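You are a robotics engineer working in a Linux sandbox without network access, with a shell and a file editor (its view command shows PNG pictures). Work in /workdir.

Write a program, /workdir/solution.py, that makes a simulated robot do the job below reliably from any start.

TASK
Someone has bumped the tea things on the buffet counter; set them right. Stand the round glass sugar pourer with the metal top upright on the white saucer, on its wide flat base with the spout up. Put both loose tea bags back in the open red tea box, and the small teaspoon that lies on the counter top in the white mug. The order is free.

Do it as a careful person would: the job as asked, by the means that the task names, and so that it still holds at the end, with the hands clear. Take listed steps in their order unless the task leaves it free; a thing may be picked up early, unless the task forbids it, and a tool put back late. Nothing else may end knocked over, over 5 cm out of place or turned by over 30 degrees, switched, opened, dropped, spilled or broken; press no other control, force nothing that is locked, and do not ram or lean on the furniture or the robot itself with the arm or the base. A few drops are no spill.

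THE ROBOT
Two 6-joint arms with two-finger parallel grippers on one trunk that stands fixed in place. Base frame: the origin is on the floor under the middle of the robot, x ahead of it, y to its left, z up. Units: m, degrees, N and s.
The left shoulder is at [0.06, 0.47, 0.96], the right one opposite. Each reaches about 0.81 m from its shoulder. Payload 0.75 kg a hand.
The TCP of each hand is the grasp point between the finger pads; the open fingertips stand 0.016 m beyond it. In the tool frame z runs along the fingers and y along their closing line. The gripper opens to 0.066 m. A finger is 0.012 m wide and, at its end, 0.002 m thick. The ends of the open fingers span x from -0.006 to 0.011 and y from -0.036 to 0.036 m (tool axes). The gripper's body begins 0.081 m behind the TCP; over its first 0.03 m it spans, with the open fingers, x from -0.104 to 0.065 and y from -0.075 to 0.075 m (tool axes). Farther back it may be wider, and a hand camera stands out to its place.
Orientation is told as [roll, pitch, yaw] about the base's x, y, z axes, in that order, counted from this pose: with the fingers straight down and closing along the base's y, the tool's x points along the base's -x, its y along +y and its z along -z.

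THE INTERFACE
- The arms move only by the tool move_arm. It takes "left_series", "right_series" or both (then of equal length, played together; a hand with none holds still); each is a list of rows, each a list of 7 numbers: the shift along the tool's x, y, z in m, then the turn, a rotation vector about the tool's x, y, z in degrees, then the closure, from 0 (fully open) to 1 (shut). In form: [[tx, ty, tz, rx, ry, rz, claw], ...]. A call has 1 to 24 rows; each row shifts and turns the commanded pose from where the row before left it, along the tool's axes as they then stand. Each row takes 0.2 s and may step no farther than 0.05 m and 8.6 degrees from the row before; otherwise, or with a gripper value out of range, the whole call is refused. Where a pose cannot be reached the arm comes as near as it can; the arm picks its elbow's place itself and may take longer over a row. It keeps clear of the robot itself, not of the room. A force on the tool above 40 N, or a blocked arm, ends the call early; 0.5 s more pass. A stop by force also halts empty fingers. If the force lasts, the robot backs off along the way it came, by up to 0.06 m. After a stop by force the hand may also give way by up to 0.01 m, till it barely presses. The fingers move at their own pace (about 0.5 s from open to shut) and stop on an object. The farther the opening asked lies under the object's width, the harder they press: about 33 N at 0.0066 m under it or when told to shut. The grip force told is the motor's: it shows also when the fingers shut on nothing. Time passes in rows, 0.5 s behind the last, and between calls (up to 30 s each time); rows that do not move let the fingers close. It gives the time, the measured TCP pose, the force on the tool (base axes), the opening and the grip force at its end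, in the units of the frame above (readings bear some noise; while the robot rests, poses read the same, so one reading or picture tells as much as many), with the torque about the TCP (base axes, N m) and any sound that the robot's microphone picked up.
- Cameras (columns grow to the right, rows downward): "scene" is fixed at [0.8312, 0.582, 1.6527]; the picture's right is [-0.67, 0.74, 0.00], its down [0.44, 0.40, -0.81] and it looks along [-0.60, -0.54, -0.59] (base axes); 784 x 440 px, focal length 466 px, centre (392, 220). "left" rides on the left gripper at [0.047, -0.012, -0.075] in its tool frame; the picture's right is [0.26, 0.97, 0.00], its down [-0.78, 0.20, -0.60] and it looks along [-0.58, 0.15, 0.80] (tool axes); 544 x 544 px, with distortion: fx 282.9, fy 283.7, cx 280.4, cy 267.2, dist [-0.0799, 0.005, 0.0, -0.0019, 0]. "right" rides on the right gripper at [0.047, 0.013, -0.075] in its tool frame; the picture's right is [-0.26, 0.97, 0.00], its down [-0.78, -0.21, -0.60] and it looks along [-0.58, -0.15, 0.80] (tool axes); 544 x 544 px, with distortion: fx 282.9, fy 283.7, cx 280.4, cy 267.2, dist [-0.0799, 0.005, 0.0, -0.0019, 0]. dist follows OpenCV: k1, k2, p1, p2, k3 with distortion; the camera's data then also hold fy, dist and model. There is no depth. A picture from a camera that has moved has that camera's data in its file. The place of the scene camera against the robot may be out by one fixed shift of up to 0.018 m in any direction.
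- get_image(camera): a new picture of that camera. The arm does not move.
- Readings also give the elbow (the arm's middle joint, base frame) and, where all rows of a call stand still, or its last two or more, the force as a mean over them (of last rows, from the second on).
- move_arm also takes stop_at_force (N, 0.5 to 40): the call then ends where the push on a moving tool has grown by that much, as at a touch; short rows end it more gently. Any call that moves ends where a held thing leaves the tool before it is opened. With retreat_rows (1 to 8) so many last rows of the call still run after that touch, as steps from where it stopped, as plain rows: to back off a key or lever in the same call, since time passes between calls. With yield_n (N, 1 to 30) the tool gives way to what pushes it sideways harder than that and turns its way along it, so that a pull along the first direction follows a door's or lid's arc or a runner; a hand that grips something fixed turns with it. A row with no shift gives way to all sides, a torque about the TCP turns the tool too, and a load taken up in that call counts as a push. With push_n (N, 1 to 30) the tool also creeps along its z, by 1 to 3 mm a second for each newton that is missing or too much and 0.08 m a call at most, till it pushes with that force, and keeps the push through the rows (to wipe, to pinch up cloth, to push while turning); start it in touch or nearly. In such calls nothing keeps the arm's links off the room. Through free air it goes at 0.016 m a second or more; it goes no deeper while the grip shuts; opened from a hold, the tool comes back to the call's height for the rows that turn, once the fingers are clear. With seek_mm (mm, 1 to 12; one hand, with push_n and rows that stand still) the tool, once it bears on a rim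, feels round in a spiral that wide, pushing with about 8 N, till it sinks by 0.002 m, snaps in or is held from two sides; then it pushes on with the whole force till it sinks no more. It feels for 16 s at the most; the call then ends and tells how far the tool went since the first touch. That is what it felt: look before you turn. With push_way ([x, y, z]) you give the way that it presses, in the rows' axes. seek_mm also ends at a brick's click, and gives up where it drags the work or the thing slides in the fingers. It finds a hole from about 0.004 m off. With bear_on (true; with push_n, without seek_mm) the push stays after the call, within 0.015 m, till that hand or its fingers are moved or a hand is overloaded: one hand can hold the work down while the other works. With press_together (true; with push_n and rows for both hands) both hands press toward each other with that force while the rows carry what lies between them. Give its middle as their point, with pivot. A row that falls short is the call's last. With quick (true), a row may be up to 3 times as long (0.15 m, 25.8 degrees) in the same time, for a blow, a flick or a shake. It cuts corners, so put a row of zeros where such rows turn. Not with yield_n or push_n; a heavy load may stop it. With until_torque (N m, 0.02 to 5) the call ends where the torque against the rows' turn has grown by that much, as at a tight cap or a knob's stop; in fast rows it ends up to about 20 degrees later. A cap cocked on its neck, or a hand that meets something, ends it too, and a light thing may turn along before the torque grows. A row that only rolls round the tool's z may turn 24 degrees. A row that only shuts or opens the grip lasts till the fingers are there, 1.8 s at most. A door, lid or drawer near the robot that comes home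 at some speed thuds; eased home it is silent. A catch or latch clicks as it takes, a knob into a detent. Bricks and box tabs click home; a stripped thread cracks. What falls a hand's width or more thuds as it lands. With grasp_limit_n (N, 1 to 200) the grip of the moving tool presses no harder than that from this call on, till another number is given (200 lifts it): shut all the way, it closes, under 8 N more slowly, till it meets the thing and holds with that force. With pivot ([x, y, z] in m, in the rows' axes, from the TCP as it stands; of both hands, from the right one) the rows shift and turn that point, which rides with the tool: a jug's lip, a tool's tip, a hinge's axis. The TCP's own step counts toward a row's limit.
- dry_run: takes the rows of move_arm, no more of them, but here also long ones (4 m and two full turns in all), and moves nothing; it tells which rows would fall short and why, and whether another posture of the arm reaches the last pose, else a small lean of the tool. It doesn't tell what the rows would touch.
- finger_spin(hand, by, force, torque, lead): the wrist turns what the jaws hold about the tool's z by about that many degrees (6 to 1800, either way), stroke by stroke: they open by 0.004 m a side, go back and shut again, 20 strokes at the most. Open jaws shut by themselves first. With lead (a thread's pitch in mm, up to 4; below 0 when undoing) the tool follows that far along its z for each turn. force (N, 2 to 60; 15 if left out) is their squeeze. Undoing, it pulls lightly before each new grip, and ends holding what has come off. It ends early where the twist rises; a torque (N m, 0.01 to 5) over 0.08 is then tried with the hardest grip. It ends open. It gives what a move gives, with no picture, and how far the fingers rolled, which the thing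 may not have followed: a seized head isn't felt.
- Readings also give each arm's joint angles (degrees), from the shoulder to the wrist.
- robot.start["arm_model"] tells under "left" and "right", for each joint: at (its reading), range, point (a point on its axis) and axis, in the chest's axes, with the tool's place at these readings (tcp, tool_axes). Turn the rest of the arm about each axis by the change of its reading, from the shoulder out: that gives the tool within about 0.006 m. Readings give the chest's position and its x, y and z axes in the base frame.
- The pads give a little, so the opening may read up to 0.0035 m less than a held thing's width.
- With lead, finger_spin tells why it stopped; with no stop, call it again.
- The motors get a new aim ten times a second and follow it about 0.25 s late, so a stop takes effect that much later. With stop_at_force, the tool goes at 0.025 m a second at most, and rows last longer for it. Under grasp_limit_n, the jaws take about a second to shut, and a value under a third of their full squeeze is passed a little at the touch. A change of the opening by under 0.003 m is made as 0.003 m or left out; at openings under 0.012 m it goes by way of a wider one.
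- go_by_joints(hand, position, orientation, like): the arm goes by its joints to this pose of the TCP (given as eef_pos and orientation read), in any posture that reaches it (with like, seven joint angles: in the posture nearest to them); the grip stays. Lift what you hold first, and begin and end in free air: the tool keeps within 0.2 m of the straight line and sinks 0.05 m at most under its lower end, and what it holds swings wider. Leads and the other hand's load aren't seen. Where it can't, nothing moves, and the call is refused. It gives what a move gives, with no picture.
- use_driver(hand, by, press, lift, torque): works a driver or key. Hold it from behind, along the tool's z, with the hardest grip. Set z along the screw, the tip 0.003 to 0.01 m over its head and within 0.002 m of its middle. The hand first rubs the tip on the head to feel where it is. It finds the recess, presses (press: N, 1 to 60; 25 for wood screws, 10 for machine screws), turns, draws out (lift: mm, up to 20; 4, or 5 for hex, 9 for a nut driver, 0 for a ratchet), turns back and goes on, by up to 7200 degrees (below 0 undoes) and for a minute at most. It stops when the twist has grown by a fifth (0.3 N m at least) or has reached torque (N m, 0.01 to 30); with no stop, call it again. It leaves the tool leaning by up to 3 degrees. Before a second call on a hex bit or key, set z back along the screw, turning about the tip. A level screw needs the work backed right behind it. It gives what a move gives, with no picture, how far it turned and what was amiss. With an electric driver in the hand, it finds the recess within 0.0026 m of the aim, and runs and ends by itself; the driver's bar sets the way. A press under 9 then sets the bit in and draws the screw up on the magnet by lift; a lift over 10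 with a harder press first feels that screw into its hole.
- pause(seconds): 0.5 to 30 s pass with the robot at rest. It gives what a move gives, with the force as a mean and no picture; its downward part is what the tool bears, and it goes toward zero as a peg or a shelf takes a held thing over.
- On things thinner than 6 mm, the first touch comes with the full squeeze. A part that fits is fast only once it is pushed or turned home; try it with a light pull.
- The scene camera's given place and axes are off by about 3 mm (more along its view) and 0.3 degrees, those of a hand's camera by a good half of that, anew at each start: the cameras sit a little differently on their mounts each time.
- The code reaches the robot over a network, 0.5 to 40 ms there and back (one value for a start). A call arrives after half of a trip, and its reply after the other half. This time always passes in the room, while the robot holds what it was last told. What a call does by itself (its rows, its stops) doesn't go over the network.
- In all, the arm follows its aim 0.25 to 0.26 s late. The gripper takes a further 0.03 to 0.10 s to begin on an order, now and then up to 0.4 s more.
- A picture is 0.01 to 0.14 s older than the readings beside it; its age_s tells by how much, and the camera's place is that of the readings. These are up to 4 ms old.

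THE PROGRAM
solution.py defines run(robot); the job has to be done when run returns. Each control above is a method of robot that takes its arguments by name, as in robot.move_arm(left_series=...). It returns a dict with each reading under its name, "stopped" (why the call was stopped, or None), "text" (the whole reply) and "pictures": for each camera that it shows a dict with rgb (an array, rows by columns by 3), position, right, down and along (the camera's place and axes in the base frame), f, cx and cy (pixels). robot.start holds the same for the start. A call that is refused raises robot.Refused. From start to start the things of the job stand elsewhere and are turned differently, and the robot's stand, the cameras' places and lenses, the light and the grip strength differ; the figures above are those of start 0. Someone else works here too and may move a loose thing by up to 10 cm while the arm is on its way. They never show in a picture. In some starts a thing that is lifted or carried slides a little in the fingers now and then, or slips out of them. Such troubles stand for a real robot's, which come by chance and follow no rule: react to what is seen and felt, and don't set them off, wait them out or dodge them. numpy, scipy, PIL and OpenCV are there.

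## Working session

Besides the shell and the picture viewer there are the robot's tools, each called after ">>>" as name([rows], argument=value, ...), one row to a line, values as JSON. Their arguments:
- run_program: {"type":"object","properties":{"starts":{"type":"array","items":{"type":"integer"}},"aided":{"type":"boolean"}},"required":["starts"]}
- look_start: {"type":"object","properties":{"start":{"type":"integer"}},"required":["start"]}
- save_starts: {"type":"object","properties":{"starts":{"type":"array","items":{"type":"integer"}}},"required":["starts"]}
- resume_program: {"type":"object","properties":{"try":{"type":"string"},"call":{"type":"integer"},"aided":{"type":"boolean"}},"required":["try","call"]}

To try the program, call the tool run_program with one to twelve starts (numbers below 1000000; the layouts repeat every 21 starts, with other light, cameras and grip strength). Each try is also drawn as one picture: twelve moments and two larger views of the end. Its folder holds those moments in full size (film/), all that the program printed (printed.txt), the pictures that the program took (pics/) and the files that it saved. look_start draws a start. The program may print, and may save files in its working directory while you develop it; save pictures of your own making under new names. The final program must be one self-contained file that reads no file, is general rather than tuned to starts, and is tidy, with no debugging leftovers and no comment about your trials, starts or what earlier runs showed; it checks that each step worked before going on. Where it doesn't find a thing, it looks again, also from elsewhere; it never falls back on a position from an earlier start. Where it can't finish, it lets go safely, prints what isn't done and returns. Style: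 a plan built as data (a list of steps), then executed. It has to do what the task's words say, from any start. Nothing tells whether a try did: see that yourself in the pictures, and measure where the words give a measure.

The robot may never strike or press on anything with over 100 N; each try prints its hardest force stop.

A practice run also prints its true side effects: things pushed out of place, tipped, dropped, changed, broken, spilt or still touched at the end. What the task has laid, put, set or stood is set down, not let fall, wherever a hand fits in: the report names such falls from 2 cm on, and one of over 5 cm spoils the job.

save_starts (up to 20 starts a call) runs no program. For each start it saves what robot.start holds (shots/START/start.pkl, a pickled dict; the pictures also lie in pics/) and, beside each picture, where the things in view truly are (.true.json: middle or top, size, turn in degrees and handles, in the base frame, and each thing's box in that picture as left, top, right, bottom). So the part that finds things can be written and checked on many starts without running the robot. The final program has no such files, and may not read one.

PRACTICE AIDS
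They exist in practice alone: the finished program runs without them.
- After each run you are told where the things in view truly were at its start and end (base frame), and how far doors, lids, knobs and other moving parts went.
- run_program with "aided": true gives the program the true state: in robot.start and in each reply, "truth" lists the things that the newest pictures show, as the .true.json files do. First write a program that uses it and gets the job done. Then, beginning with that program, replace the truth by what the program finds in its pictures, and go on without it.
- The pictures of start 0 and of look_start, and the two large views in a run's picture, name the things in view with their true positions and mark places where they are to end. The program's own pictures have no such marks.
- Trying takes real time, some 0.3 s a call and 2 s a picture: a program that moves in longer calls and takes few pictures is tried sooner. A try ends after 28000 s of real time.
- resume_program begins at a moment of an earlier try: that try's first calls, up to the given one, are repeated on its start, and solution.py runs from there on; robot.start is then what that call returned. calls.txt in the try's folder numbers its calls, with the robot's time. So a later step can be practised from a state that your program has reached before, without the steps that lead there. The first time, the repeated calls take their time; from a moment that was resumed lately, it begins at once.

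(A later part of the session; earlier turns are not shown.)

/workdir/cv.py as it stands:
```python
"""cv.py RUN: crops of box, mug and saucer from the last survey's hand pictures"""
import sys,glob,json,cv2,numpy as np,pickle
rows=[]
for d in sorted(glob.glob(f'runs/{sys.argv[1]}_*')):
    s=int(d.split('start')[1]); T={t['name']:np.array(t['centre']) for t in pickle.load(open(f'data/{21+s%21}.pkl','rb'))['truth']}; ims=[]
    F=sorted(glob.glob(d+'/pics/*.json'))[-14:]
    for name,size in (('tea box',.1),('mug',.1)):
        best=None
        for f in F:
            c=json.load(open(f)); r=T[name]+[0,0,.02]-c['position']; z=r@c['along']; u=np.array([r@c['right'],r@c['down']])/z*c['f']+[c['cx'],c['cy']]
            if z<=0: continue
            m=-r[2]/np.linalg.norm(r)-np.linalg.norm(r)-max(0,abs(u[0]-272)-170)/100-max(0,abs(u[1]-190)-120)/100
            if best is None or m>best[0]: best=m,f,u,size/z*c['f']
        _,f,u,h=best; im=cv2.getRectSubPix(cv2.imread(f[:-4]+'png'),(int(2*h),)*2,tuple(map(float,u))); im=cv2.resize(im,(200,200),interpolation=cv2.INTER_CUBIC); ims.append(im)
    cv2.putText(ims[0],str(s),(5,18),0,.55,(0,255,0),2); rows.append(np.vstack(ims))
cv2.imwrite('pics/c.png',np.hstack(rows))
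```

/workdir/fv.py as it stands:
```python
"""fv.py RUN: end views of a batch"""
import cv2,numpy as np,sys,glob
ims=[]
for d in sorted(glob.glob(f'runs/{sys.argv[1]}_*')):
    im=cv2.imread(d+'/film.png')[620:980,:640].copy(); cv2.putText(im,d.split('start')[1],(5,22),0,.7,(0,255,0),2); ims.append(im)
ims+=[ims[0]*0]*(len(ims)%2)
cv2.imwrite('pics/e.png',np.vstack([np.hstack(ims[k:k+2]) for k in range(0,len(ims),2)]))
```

View /workdir/pics/c.png

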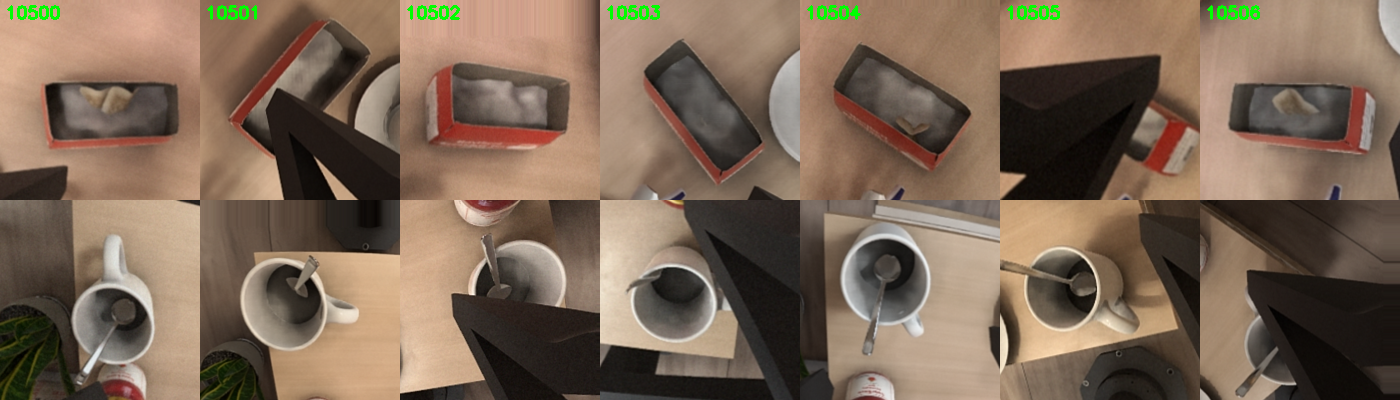

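View /workdir/pics/e.png

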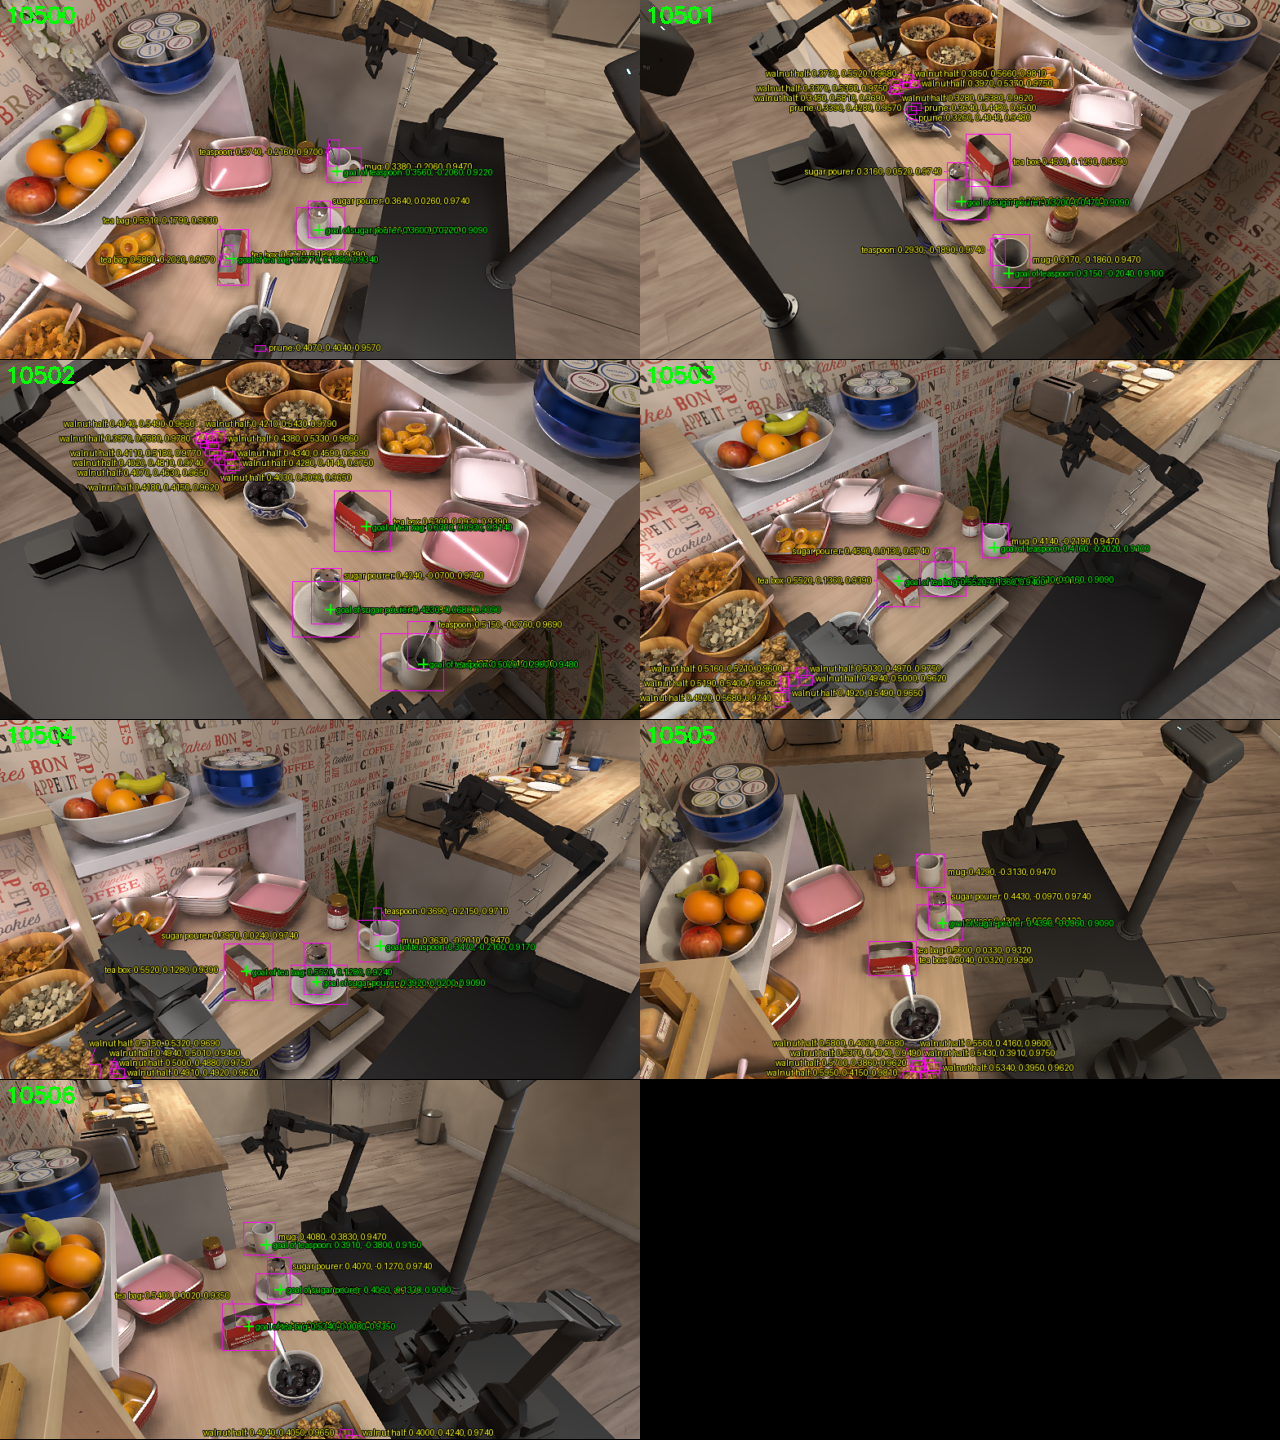

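>>> run_program(starts=[10507,10508,10509,10510,10511,10512,10513])

```text
start 10507: the program ran to its end; ended at 475 s after 203 calls; force stops 0; side effects: none; picture: runs/036_start10507/film.png
truly, at the start (base frame, m): sugar pourer middle [0.516, -0.011, 0.931], turned -180.0 degrees; saucer middle [0.383, 0.076, 0.91], turned -178.0 degrees; tea bag middle [0.358, 0.201, 0.905], turned 8.0 degrees; tea box middle [0.582, 0.217, 0.939], turned -176.0 degrees; tea bag middle [0.296, 0.327, 0.905], turned 162.0 degrees; teaspoon middle [0.399, -0.061, 0.907], turned 6.0 degrees; mug middle [0.455, -0.173, 0.947], turned -76.0 degrees; walnut half middle [0.367, 0.543, 0.975], turned -77.0 degrees; prune middle [0.371, 0.435, 0.957], turned -142.0 degrees; walnut half middle [0.357, 0.545, 0.962], turned -159.0 degrees; prune middle [0.36, 0.411, 0.948], turned -103.0 degrees; prune middle [0.396, 0.456, 0.95], turned -171.0 degrees; walnut half middle [0.394, 0.543, 0.962], turned -166.0 degrees; prune middle [0.372, 0.443, 0.941], turned -152.0 degrees; walnut half middle [0.401, 0.56, 0.968], turned 79.0 degrees; walnut half middle [0.358, 0.554, 0.949], turned 127.0 degrees
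truly, at the end (base frame, m): sugar pourer middle [0.386, 0.072, 0.974], turned -129.0 degrees; saucer middle [0.383, 0.076, 0.91], turned -179.0 degrees; tea bag middle [0.583, 0.232, 0.931]; tea box middle [0.582, 0.217, 0.939], turned -176.0 degrees; tea bag middle [0.587, 0.204, 0.929]; teaspoon middle [0.448, -0.132, 0.972], turned -79.0 degrees; mug middle [0.455, -0.173, 0.947], turned -76.0 degrees; walnut half middle [0.367, 0.543, 0.975], turned -77.0 degrees; prune middle [0.371, 0.435, 0.957], turned -142.0 degrees; walnut half middle [0.357, 0.545, 0.962], turned -159.0 degrees; prune middle [0.36, 0.411, 0.948], turned -103.0 degrees; prune middle [0.396, 0.456, 0.95], turned -170.0 degrees; walnut half middle [0.394, 0.543, 0.962], turned -166.0 degrees; prune middle [0.372, 0.443, 0.941], turned -152.0 degrees; walnut half middle [0.401, 0.56, 0.968], turned 79.0 degrees; walnut half middle [0.345, 0.592, 0.965], turned -97.0 degrees

start 10508: the program ran to its end; ended at 543 s after 214 calls; force stops 0; side effects: none; picture: runs/036_start10508/film.png
truly, at the start (base frame, m): sugar pourer middle [0.575, -0.198, 0.93], turned -22.0 degrees; saucer middle [0.412, -0.113, 0.91], turned 5.0 degrees; tea bag middle [0.337, 0.072, 0.905], turned 81.0 degrees; tea box middle [0.517, 0.028, 0.939], turned -1.0 degrees; tea bag middle [0.34, 0.251, 0.905], turned -19.0 degrees; teaspoon middle [0.325, -0.308, 0.907], turned -94.0 degrees; mug middle [0.417, -0.347, 0.947], turned -175.0 degrees; walnut half middle [0.422, 0.454, 0.974], turned -175.0 degrees; walnut half middle [0.435, 0.488, 0.977], turned -156.0 degrees; walnut half middle [0.427, 0.531, 0.978], turned 21.0 degrees; walnut half middle [0.425, 0.481, 0.965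], turned -12.0 degrees; walnut half middle [0.424, 0.435, 0.965], turned -105.0 degrees; walnut half middle [0.449, 0.513, 0.979], turned 21.0 degrees; walnut half middle [0.463, 0.5, 0.986], turned -61.0 degrees; walnut half middle [0.432, 0.521, 0.965], turned 145.0 degrees; walnut half middle [0.451, 0.428, 0.969], turned 127.0 degrees
truly, at the end (base frame, m): sugar pourer middle [0.411, -0.118, 0.974], turned 39.0 degrees; saucer middle [0.412, -0.113, 0.91], turned 5.0 degrees; tea box middle [0.517, 0.028, 0.939], turned -1.0 degrees; tea bag middle [0.555, 0.04, 0.925]; teaspoon middle [0.438, -0.324, 0.971], turned -101.0 degrees; mug middle [0.417, -0.347, 0.947], turned -175.0 degrees; walnut half middle [0.422, 0.454, 0.974], turned -175.0 degrees; walnut half middle [0.435, 0.488, 0.977], turned -156.0 degrees; walnut half middle [0.427, 0.531, 0.978], turned 21.0 degrees; walnut half middle [0.425, 0.481, 0.965], turned -12.0 degrees; walnut half middle [0.424, 0.435, 0.965], turned -105.0 degrees; walnut half middle [0.449, 0.513, 0.979], turned 21.0 degrees; walnut half middle [0.463, 0.5, 0.986], turned -61.0 degrees; walnut half middle [0.432, 0.521, 0.965], turned 145.0 degrees; walnut half middle [0.451, 0.428, 0.969], turned 127.0 degrees; walnut half middle [0.438, 0.383, 0.975], turned -85.0 degrees

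start 10509: the program ran to its end; ended at 725 s after 283 calls; force stops 0; side effects: none; picture: runs/036_start10509/film.png
truly, at the start (base frame, m): sugar pourer middle [0.583, -0.133, 0.931], turned 14.0 degrees; saucer middle [0.447, -0.041, 0.91], turned -179.0 degrees; tea bag middle [0.421, 0.101, 0.905], turned -66.0 degrees; tea box middle [0.632, 0.084, 0.939], turned -3.0 degrees; tea bag middle [0.389, 0.276, 0.905], turned -147.0 degrees; teaspoon middle [0.42, -0.13, 0.907], turned -152.0 degrees; mug middle [0.443, -0.282, 0.947], turned -77.0 degrees; walnut half middle [0.472, 0.511, 0.974], turned -176.0 degrees; walnut half middle [0.474, 0.492, 0.965], turned -105.0 degrees; walnut half middle [0.488, 0.44, 0.975], turned -85.0 degrees; walnut half middle [0.479, 0.443, 0.962], turned -167.0 degrees; walnut half middle [0.486, 0.545, 0.977], turned -156.0 degrees; walnut half middle [0.476, 0.538, 0.965], turned -13.0 degrees; walnut half middle [0.479, 0.486, 0.951], turned 92.0 degrees; walnut half middle [0.501, 0.484, 0.969], turned 126.0 degrees; walnut half middle [0.481, 0.452, 0.949], turned 119.0 degrees
truly, at the end (base frame, m): sugar pourer middle [0.452, -0.035, 0.974], turned -71.0 degrees; saucer middle [0.447, -0.041, 0.91], turned -179.0 degrees; tea bag middle [0.643, 0.095, 0.929]; tea box middle [0.632, 0.084, 0.939], turned -3.0 degrees; tea bag middle [0.669, 0.09, 0.926]; teaspoon middle [0.453, -0.281, 0.971], turned 118.0 degrees; mug middle [0.443, -0.282, 0.947], turned -77.0 degrees; walnut half middle [0.472, 0.511, 0.974], turned -176.0 degrees; walnut half middle [0.474, 0.492, 0.965], turned -105.0 degrees; walnut half middle [0.488, 0.44, 0.975], turned -85.0 degrees; walnut half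 middle [0.479, 0.443, 0.962], turned -167.0 degrees; walnut half middle [0.486, 0.545, 0.977], turned -156.0 degrees; walnut half middle [0.476, 0.538, 0.965], turned -13.0 degrees; walnut half middle [0.479, 0.486, 0.951], turned 92.0 degrees; walnut half middle [0.501, 0.484, 0.969], turned 126.0 degrees; walnut half middle [0.477, 0.587, 0.978], turned 21.0 degrees
A try to put the teaspoon in the mug was given up: the teaspoon needs another grip.

start 10510: the program ran to its end; ended at 449 s after 198 calls; force stops 0; side effects: none; picture: runs/036_start10510/film.png
truly, at the start (base frame, m): sugar pourer middle [0.477, 0.008, 0.931], turned 177.0 degrees; saucer middle [0.329, 0.076, 0.91], turned 10.0 degrees; tea bag middle [0.306, 0.209, 0.905], turned -106.0 degrees; tea box middle [0.464, 0.221, 0.939], turned 3.0 degrees; tea bag middle [0.274, 0.39, 0.905], turned -70.0 degrees; teaspoon middle [0.357, -0.035, 0.907], turned 3.0 degrees; mug middle [0.385, -0.163, 0.947], turned -34.0 degrees; prune middle [0.358, 0.461, 0.957], turned -146.0 degrees; walnut half middle [0.359, 0.569, 0.975], turned -80.0 degrees; prune middle [0.345, 0.438, 0.948], turned -106.0 degrees; prune middle [0.384, 0.481, 0.95], turned -174.0 degrees; prune middle [0.359, 0.469, 0.941], turned -155.0 degrees; walnut half middle [0.35, 0.572, 0.962], turned -162.0 degrees; prune middle [0.398, 0.461, 0.948], turned 178.0 degrees; prune middle [0.42, 0.47, 0.956], turned -178.0 degrees; walnut half middle [0.386, 0.567, 0.962], turned -169.0 degrees
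truly, at the end (base frame, m): sugar pourer middle [0.335, 0.076, 0.974], turned -98.0 degrees; saucer middle [0.329, 0.076, 0.91], turned 11.0 degrees; tea box middle [0.464, 0.221, 0.939], turned 3.0 degrees; tea bag middle [0.479, 0.209, 0.939]; teaspoon middle [0.368, -0.129, 0.972], turned -74.0 degrees; mug middle [0.385, -0.163, 0.947], turned -34.0 degrees; prune middle [0.358, 0.461, 0.957], turned -146.0 degrees; walnut half middle [0.359, 0.569, 0.975], turned -80.0 degrees; prune middle [0.345, 0.438, 0.948], turned -106.0 degrees; prune middle [0.384, 0.481, 0.95], turned -174.0 degrees; prune middle [0.359, 0.469, 0.941], turned -155.0 degrees; walnut half middle [0.35, 0.572, 0.962], turned -162.0 degrees; prune middle [0.398, 0.461, 0.948], turned 178.0 degrees; walnut half middle [0.386, 0.567, 0.962], turned -169.0 degrees; prune middle [0.42, 0.47, 0.956], turned -178.0 degrees; prune middle [0.389, 0.442, 0.941], turned -179.0 degrees

start 10511: the program ran to its end; ended at 480 s after 197 calls; force stops 0; side effects: none; picture: runs/036_start10511/film.png
truly, at the start (base frame, m): sugar pourer middle [0.582, -0.125, 0.931], turned -179.0 degrees; saucer middle [0.475, -0.054, 0.91], turned -169.0 degrees; tea bag middle [0.433, 0.097, 0.905], turned 89.0 degrees; tea box middle [0.555, 0.087, 0.939], turned 7.0 degrees; tea bag middle [0.366, 0.168, 0.905], turned -98.0 degrees; teaspoon middle [0.465, -0.175, 0.907], turned 7.0 degrees; mug middle [0.452, -0.287, 0.947], turned -109.0 degrees; walnut half middle [0.401, 0.496, 0.974], turned -167.0 degrees; walnut half middle [0.406, 0.477, 0.965], turned -97.0 degrees; walnut half middle [0.41, 0.532, 0.977], turned -148.0 degrees; walnut half middle [0.401, 0.523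, 0.965], turned -4.0 degrees; walnut half middle [0.428, 0.428, 0.975], turned -77.0 degrees; walnut half middle [0.396, 0.573, 0.978], turned 29.0 degrees; walnut half middle [0.434, 0.474, 0.969], turned 135.0 degrees; walnut half middle [0.418, 0.43, 0.962], turned -158.0 degrees; walnut half middle [0.42, 0.558, 0.979], turned 29.0 degrees
truly, at the end (base frame, m): sugar pourer middle [0.47, -0.052, 0.974], turned -122.0 degrees; saucer middle [0.472, -0.053, 0.91], turned -170.0 degrees; tea box middle [0.555, 0.087, 0.939], turned 7.0 degrees; teaspoon middle [0.471, -0.248, 0.973], turned -111.0 degrees; mug middle [0.452, -0.287, 0.947], turned -109.0 degrees; walnut half middle [0.401, 0.496, 0.974], turned -167.0 degrees; walnut half middle [0.406, 0.477, 0.965], turned -97.0 degrees; walnut half middle [0.41, 0.532, 0.977], turned -148.0 degrees; walnut half middle [0.401, 0.523, 0.965], turned -4.0 degrees; walnut half middle [0.428, 0.428, 0.975], turned -77.0 degrees; walnut half middle [0.396, 0.573, 0.978], turned 29.0 degrees; walnut half middle [0.434, 0.474, 0.969], turned 135.0 degrees; walnut half middle [0.418, 0.43, 0.962], turned -158.0 degrees; walnut half middle [0.42, 0.558, 0.979], turned 29.0 degrees; walnut half middle [0.436, 0.548, 0.986], turned -53.0 degrees; walnut half middle [0.412, 0.473, 0.951], turned 100.0 degrees

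start 10512: the program ran to its end; ended at 559 s after 229 calls; force stops 0; side effects: none; picture: runs/036_start10512/film.png
truly, at the start (base frame, m): sugar pourer middle [0.521, -0.052, 0.931], turned 176.0 degrees; saucer middle [0.42, 0.027, 0.91], turned -170.0 degrees; tea bag middle [0.39, 0.159, 0.905], turned 62.0 degrees; tea box middle [0.592, 0.166, 0.939], turned -96.0 degrees; tea bag middle [0.331, 0.273, 0.905], turned -55.0 degrees; teaspoon middle [0.37, -0.089, 0.907], turned -177.0 degrees; mug middle [0.422, -0.21, 0.947], turned -33.0 degrees; walnut half middle [0.417, 0.513, 0.975], turned -82.0 degrees; walnut half middle [0.408, 0.515, 0.962], turned -163.0 degrees; walnut half middle [0.397, 0.582, 0.974], turned -172.0 degrees; walnut half middle [0.4, 0.563, 0.965], turned -102.0 degrees; prune middle [0.413, 0.405, 0.957], turned -147.0 degrees; walnut half middle [0.41, 0.525, 0.949], turned 123.0 degrees; walnut half middle [0.427, 0.558, 0.969], turned 130.0 degrees; walnut half middle [0.427, 0.539, 0.96], turned -45.0 degrees; walnut half middle [0.444, 0.51, 0.962], turned -171.0 degrees
truly, at the end (base frame, m): sugar pourer middle [0.419, 0.031, 0.974], turned -96.0 degrees; saucer middle [0.42, 0.027, 0.91], turned -171.0 degrees; tea box middle [0.592, 0.166, 0.939], turned -96.0 degrees; tea bag middle [0.605, 0.141, 0.933]; teaspoon middle [0.425, -0.213, 0.971], turned 136.0 degrees; mug middle [0.422, -0.21, 0.947], turned -33.0 degrees; walnut half middle [0.417, 0.513, 0.975], turned -82.0 degrees; walnut half middle [0.408, 0.515, 0.962], turned -163.0 degrees; walnut half middle [0.397, 0.582, 0.974], turned -172.0 degrees; walnut half middle [0.4, 0.563, 0.965], turned -102.0 degrees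; prune middle [0.413, 0.405, 0.957], turned -147.0 degrees; walnut half middle [0.427, 0.558, 0.969], turned 130.0 degrees; walnut half middle [0.427, 0.539, 0.96], turned -45.0 degrees; walnut half middle [0.444, 0.51, 0.962], turned -171.0 degrees; walnut half middle [0.406, 0.558, 0.951], turned 95.0 degrees; walnut half middle [0.453, 0.527, 0.968], turned 75.0 degrees

start 10513: the program ran to its end; ended at 459 s after 199 calls; force stops 0; side effects: none; picture: runs/036_start10513/film.png
truly, at the start (base frame, m): sugar pourer middle [0.516, -0.129, 0.931], turned 167.0 degrees; saucer middle [0.411, -0.022, 0.91], turned -97.0 degrees; tea bag middle [0.363, 0.141, 0.905], turned 142.0 degrees; tea box middle [0.539, 0.083, 0.939], turned -7.0 degrees; tea bag middle [0.381, 0.248, 0.905], turned 16.0 degrees; teaspoon middle [0.354, -0.153, 0.907], turned -17.0 degrees; mug middle [0.392, -0.253, 0.947], turned -21.0 degrees; walnut half middle [0.487, 0.516, 0.974], turned 179.0 degrees; walnut half middle [0.496, 0.444, 0.975], turned -90.0 degrees; walnut half middle [0.487, 0.497, 0.965], turned -111.0 degrees; walnut half middle [0.488, 0.448, 0.962], turned -172.0 degrees; walnut half middle [0.493, 0.543, 0.965], turned -18.0 degrees; walnut half middle [0.504, 0.549, 0.977], turned -161.0 degrees; walnut half middle [0.492, 0.492, 0.951], turned 86.0 degrees; walnut half middle [0.491, 0.457, 0.949], turned 114.0 degrees; walnut half middle [0.513, 0.488, 0.969], turned 121.0 degrees
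truly, at the end (base frame, m): sugar pourer middle [0.409, -0.023, 0.974], turned -128.0 degrees; saucer middle [0.411, -0.022, 0.91], turned -97.0 degrees; tea box middle [0.539, 0.083, 0.939], turned -7.0 degrees; tea bag middle [0.532, 0.069, 0.94]; teaspoon middle [0.376, -0.225, 0.971], turned -96.0 degrees; mug middle [0.392, -0.253, 0.947], turned -21.0 degrees; walnut half middle [0.487, 0.516, 0.974], turned 179.0 degrees; walnut half middle [0.496, 0.444, 0.975], turned -90.0 degrees; walnut half middle [0.487, 0.497, 0.965], turned -111.0 degrees; walnut half middle [0.488, 0.448, 0.962], turned -172.0 degrees; walnut half middle [0.493, 0.543, 0.965], turned -18.0 degrees; walnut half middle [0.492, 0.492, 0.951], turned 86.0 degrees; walnut half middle [0.504, 0.549, 0.977], turned -161.0 degrees; walnut half middle [0.513, 0.488, 0.969], turned 121.0 degrees; walnut half middle [0.51, 0.469, 0.96], turned -53.0 degrees; walnut half middle [0.499, 0.592, 0.978], turned 16.0 degrees
```

```bash
cd /workdir && cmp solution.py runs/036_start10513/solution.py && cmp solution.py runs/034_start10514/solution.py && echo same; python3 cv.py 036 && python3 fv.py 036; grep -l 'Not done' runs/03[456]_*/printed.txt; head -c 600 runs/034_start10514/calls.txt; echo; grep -ihE 'stop|thud|left the' runs/03[456]_*/calls.txt | cut -c1-200 | head -20; grep -icE 'stop|thud|left the' runs/03[456]_*/calls.txt | grep -v ':0'
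```

```text
same
1 0.8 s go_by_joints
2 6.1 s move_arm
3 8.2 s move_arm
4 8.3 s get_image
5 10.8 s move_arm
6 10.9 s get_image
7 14.4 s move_arm
8 14.5 s get_image
9 19.0 s move_arm
10 19.1 s get_image
11 23.8 s move_arm
12 23.9 s get_image
13 26.8 s move_arm
14 26.8 s get_image
15 29.6 s move_arm
16 29.6 s get_image
17 34.6 s move_arm
18 35.3 s go_by_joints
19 40.7 s move_arm
20 42.8 s move_arm
21 42.8 s get_image
22 45.4 s move_arm
23 45.4 s get_image
24 49.0 s move_arm
25 49.0 s get_image
26 53.6 s move_arm
27 53.6 s get_image
28 58.4 s move_arm
29 58.4 s get_image
30 61.4 s move_arm
31 61.4 s get_image
32 
```

View /workdir/pics/c.png

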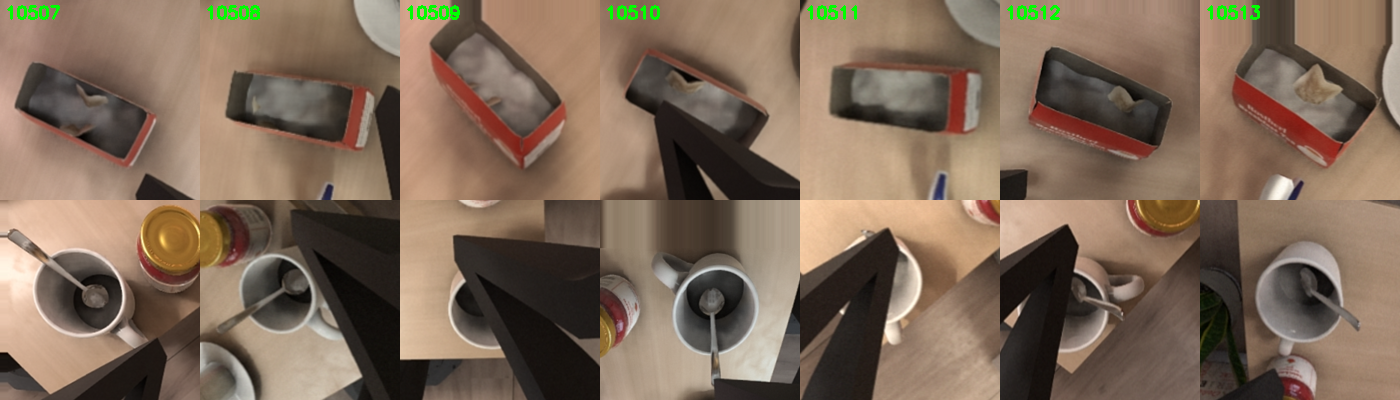

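View /workdir/pics/e.png

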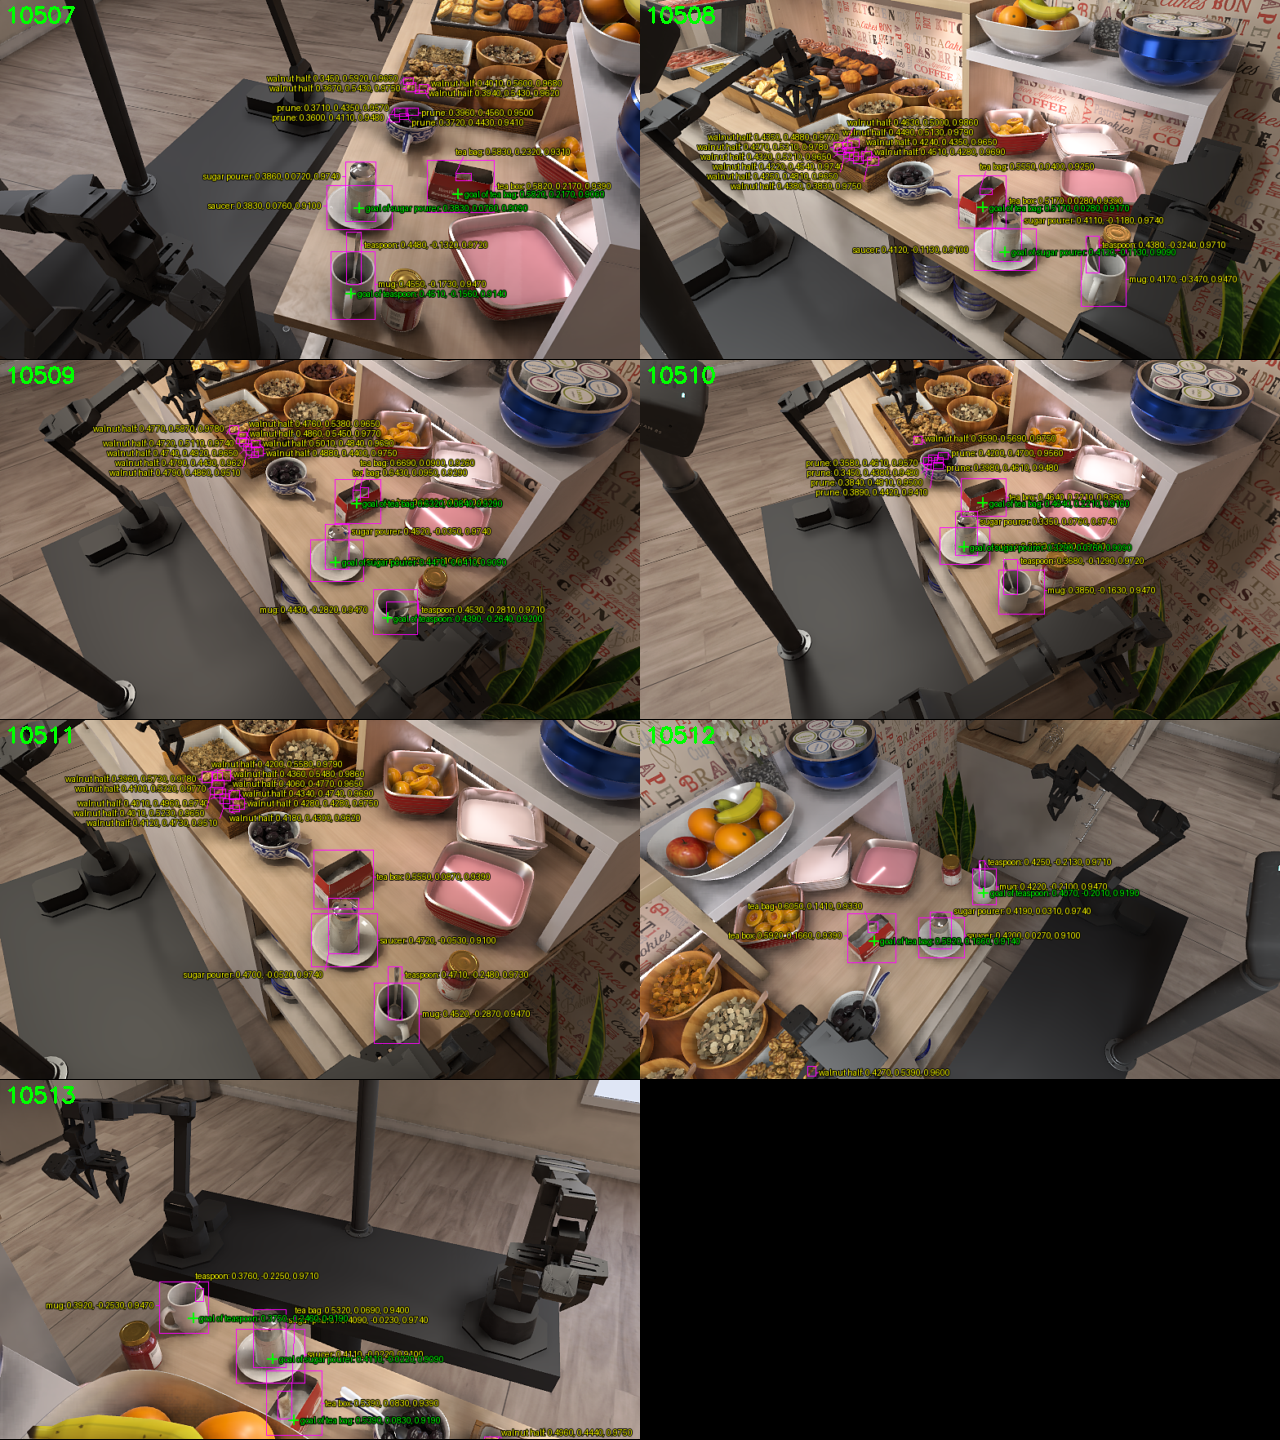

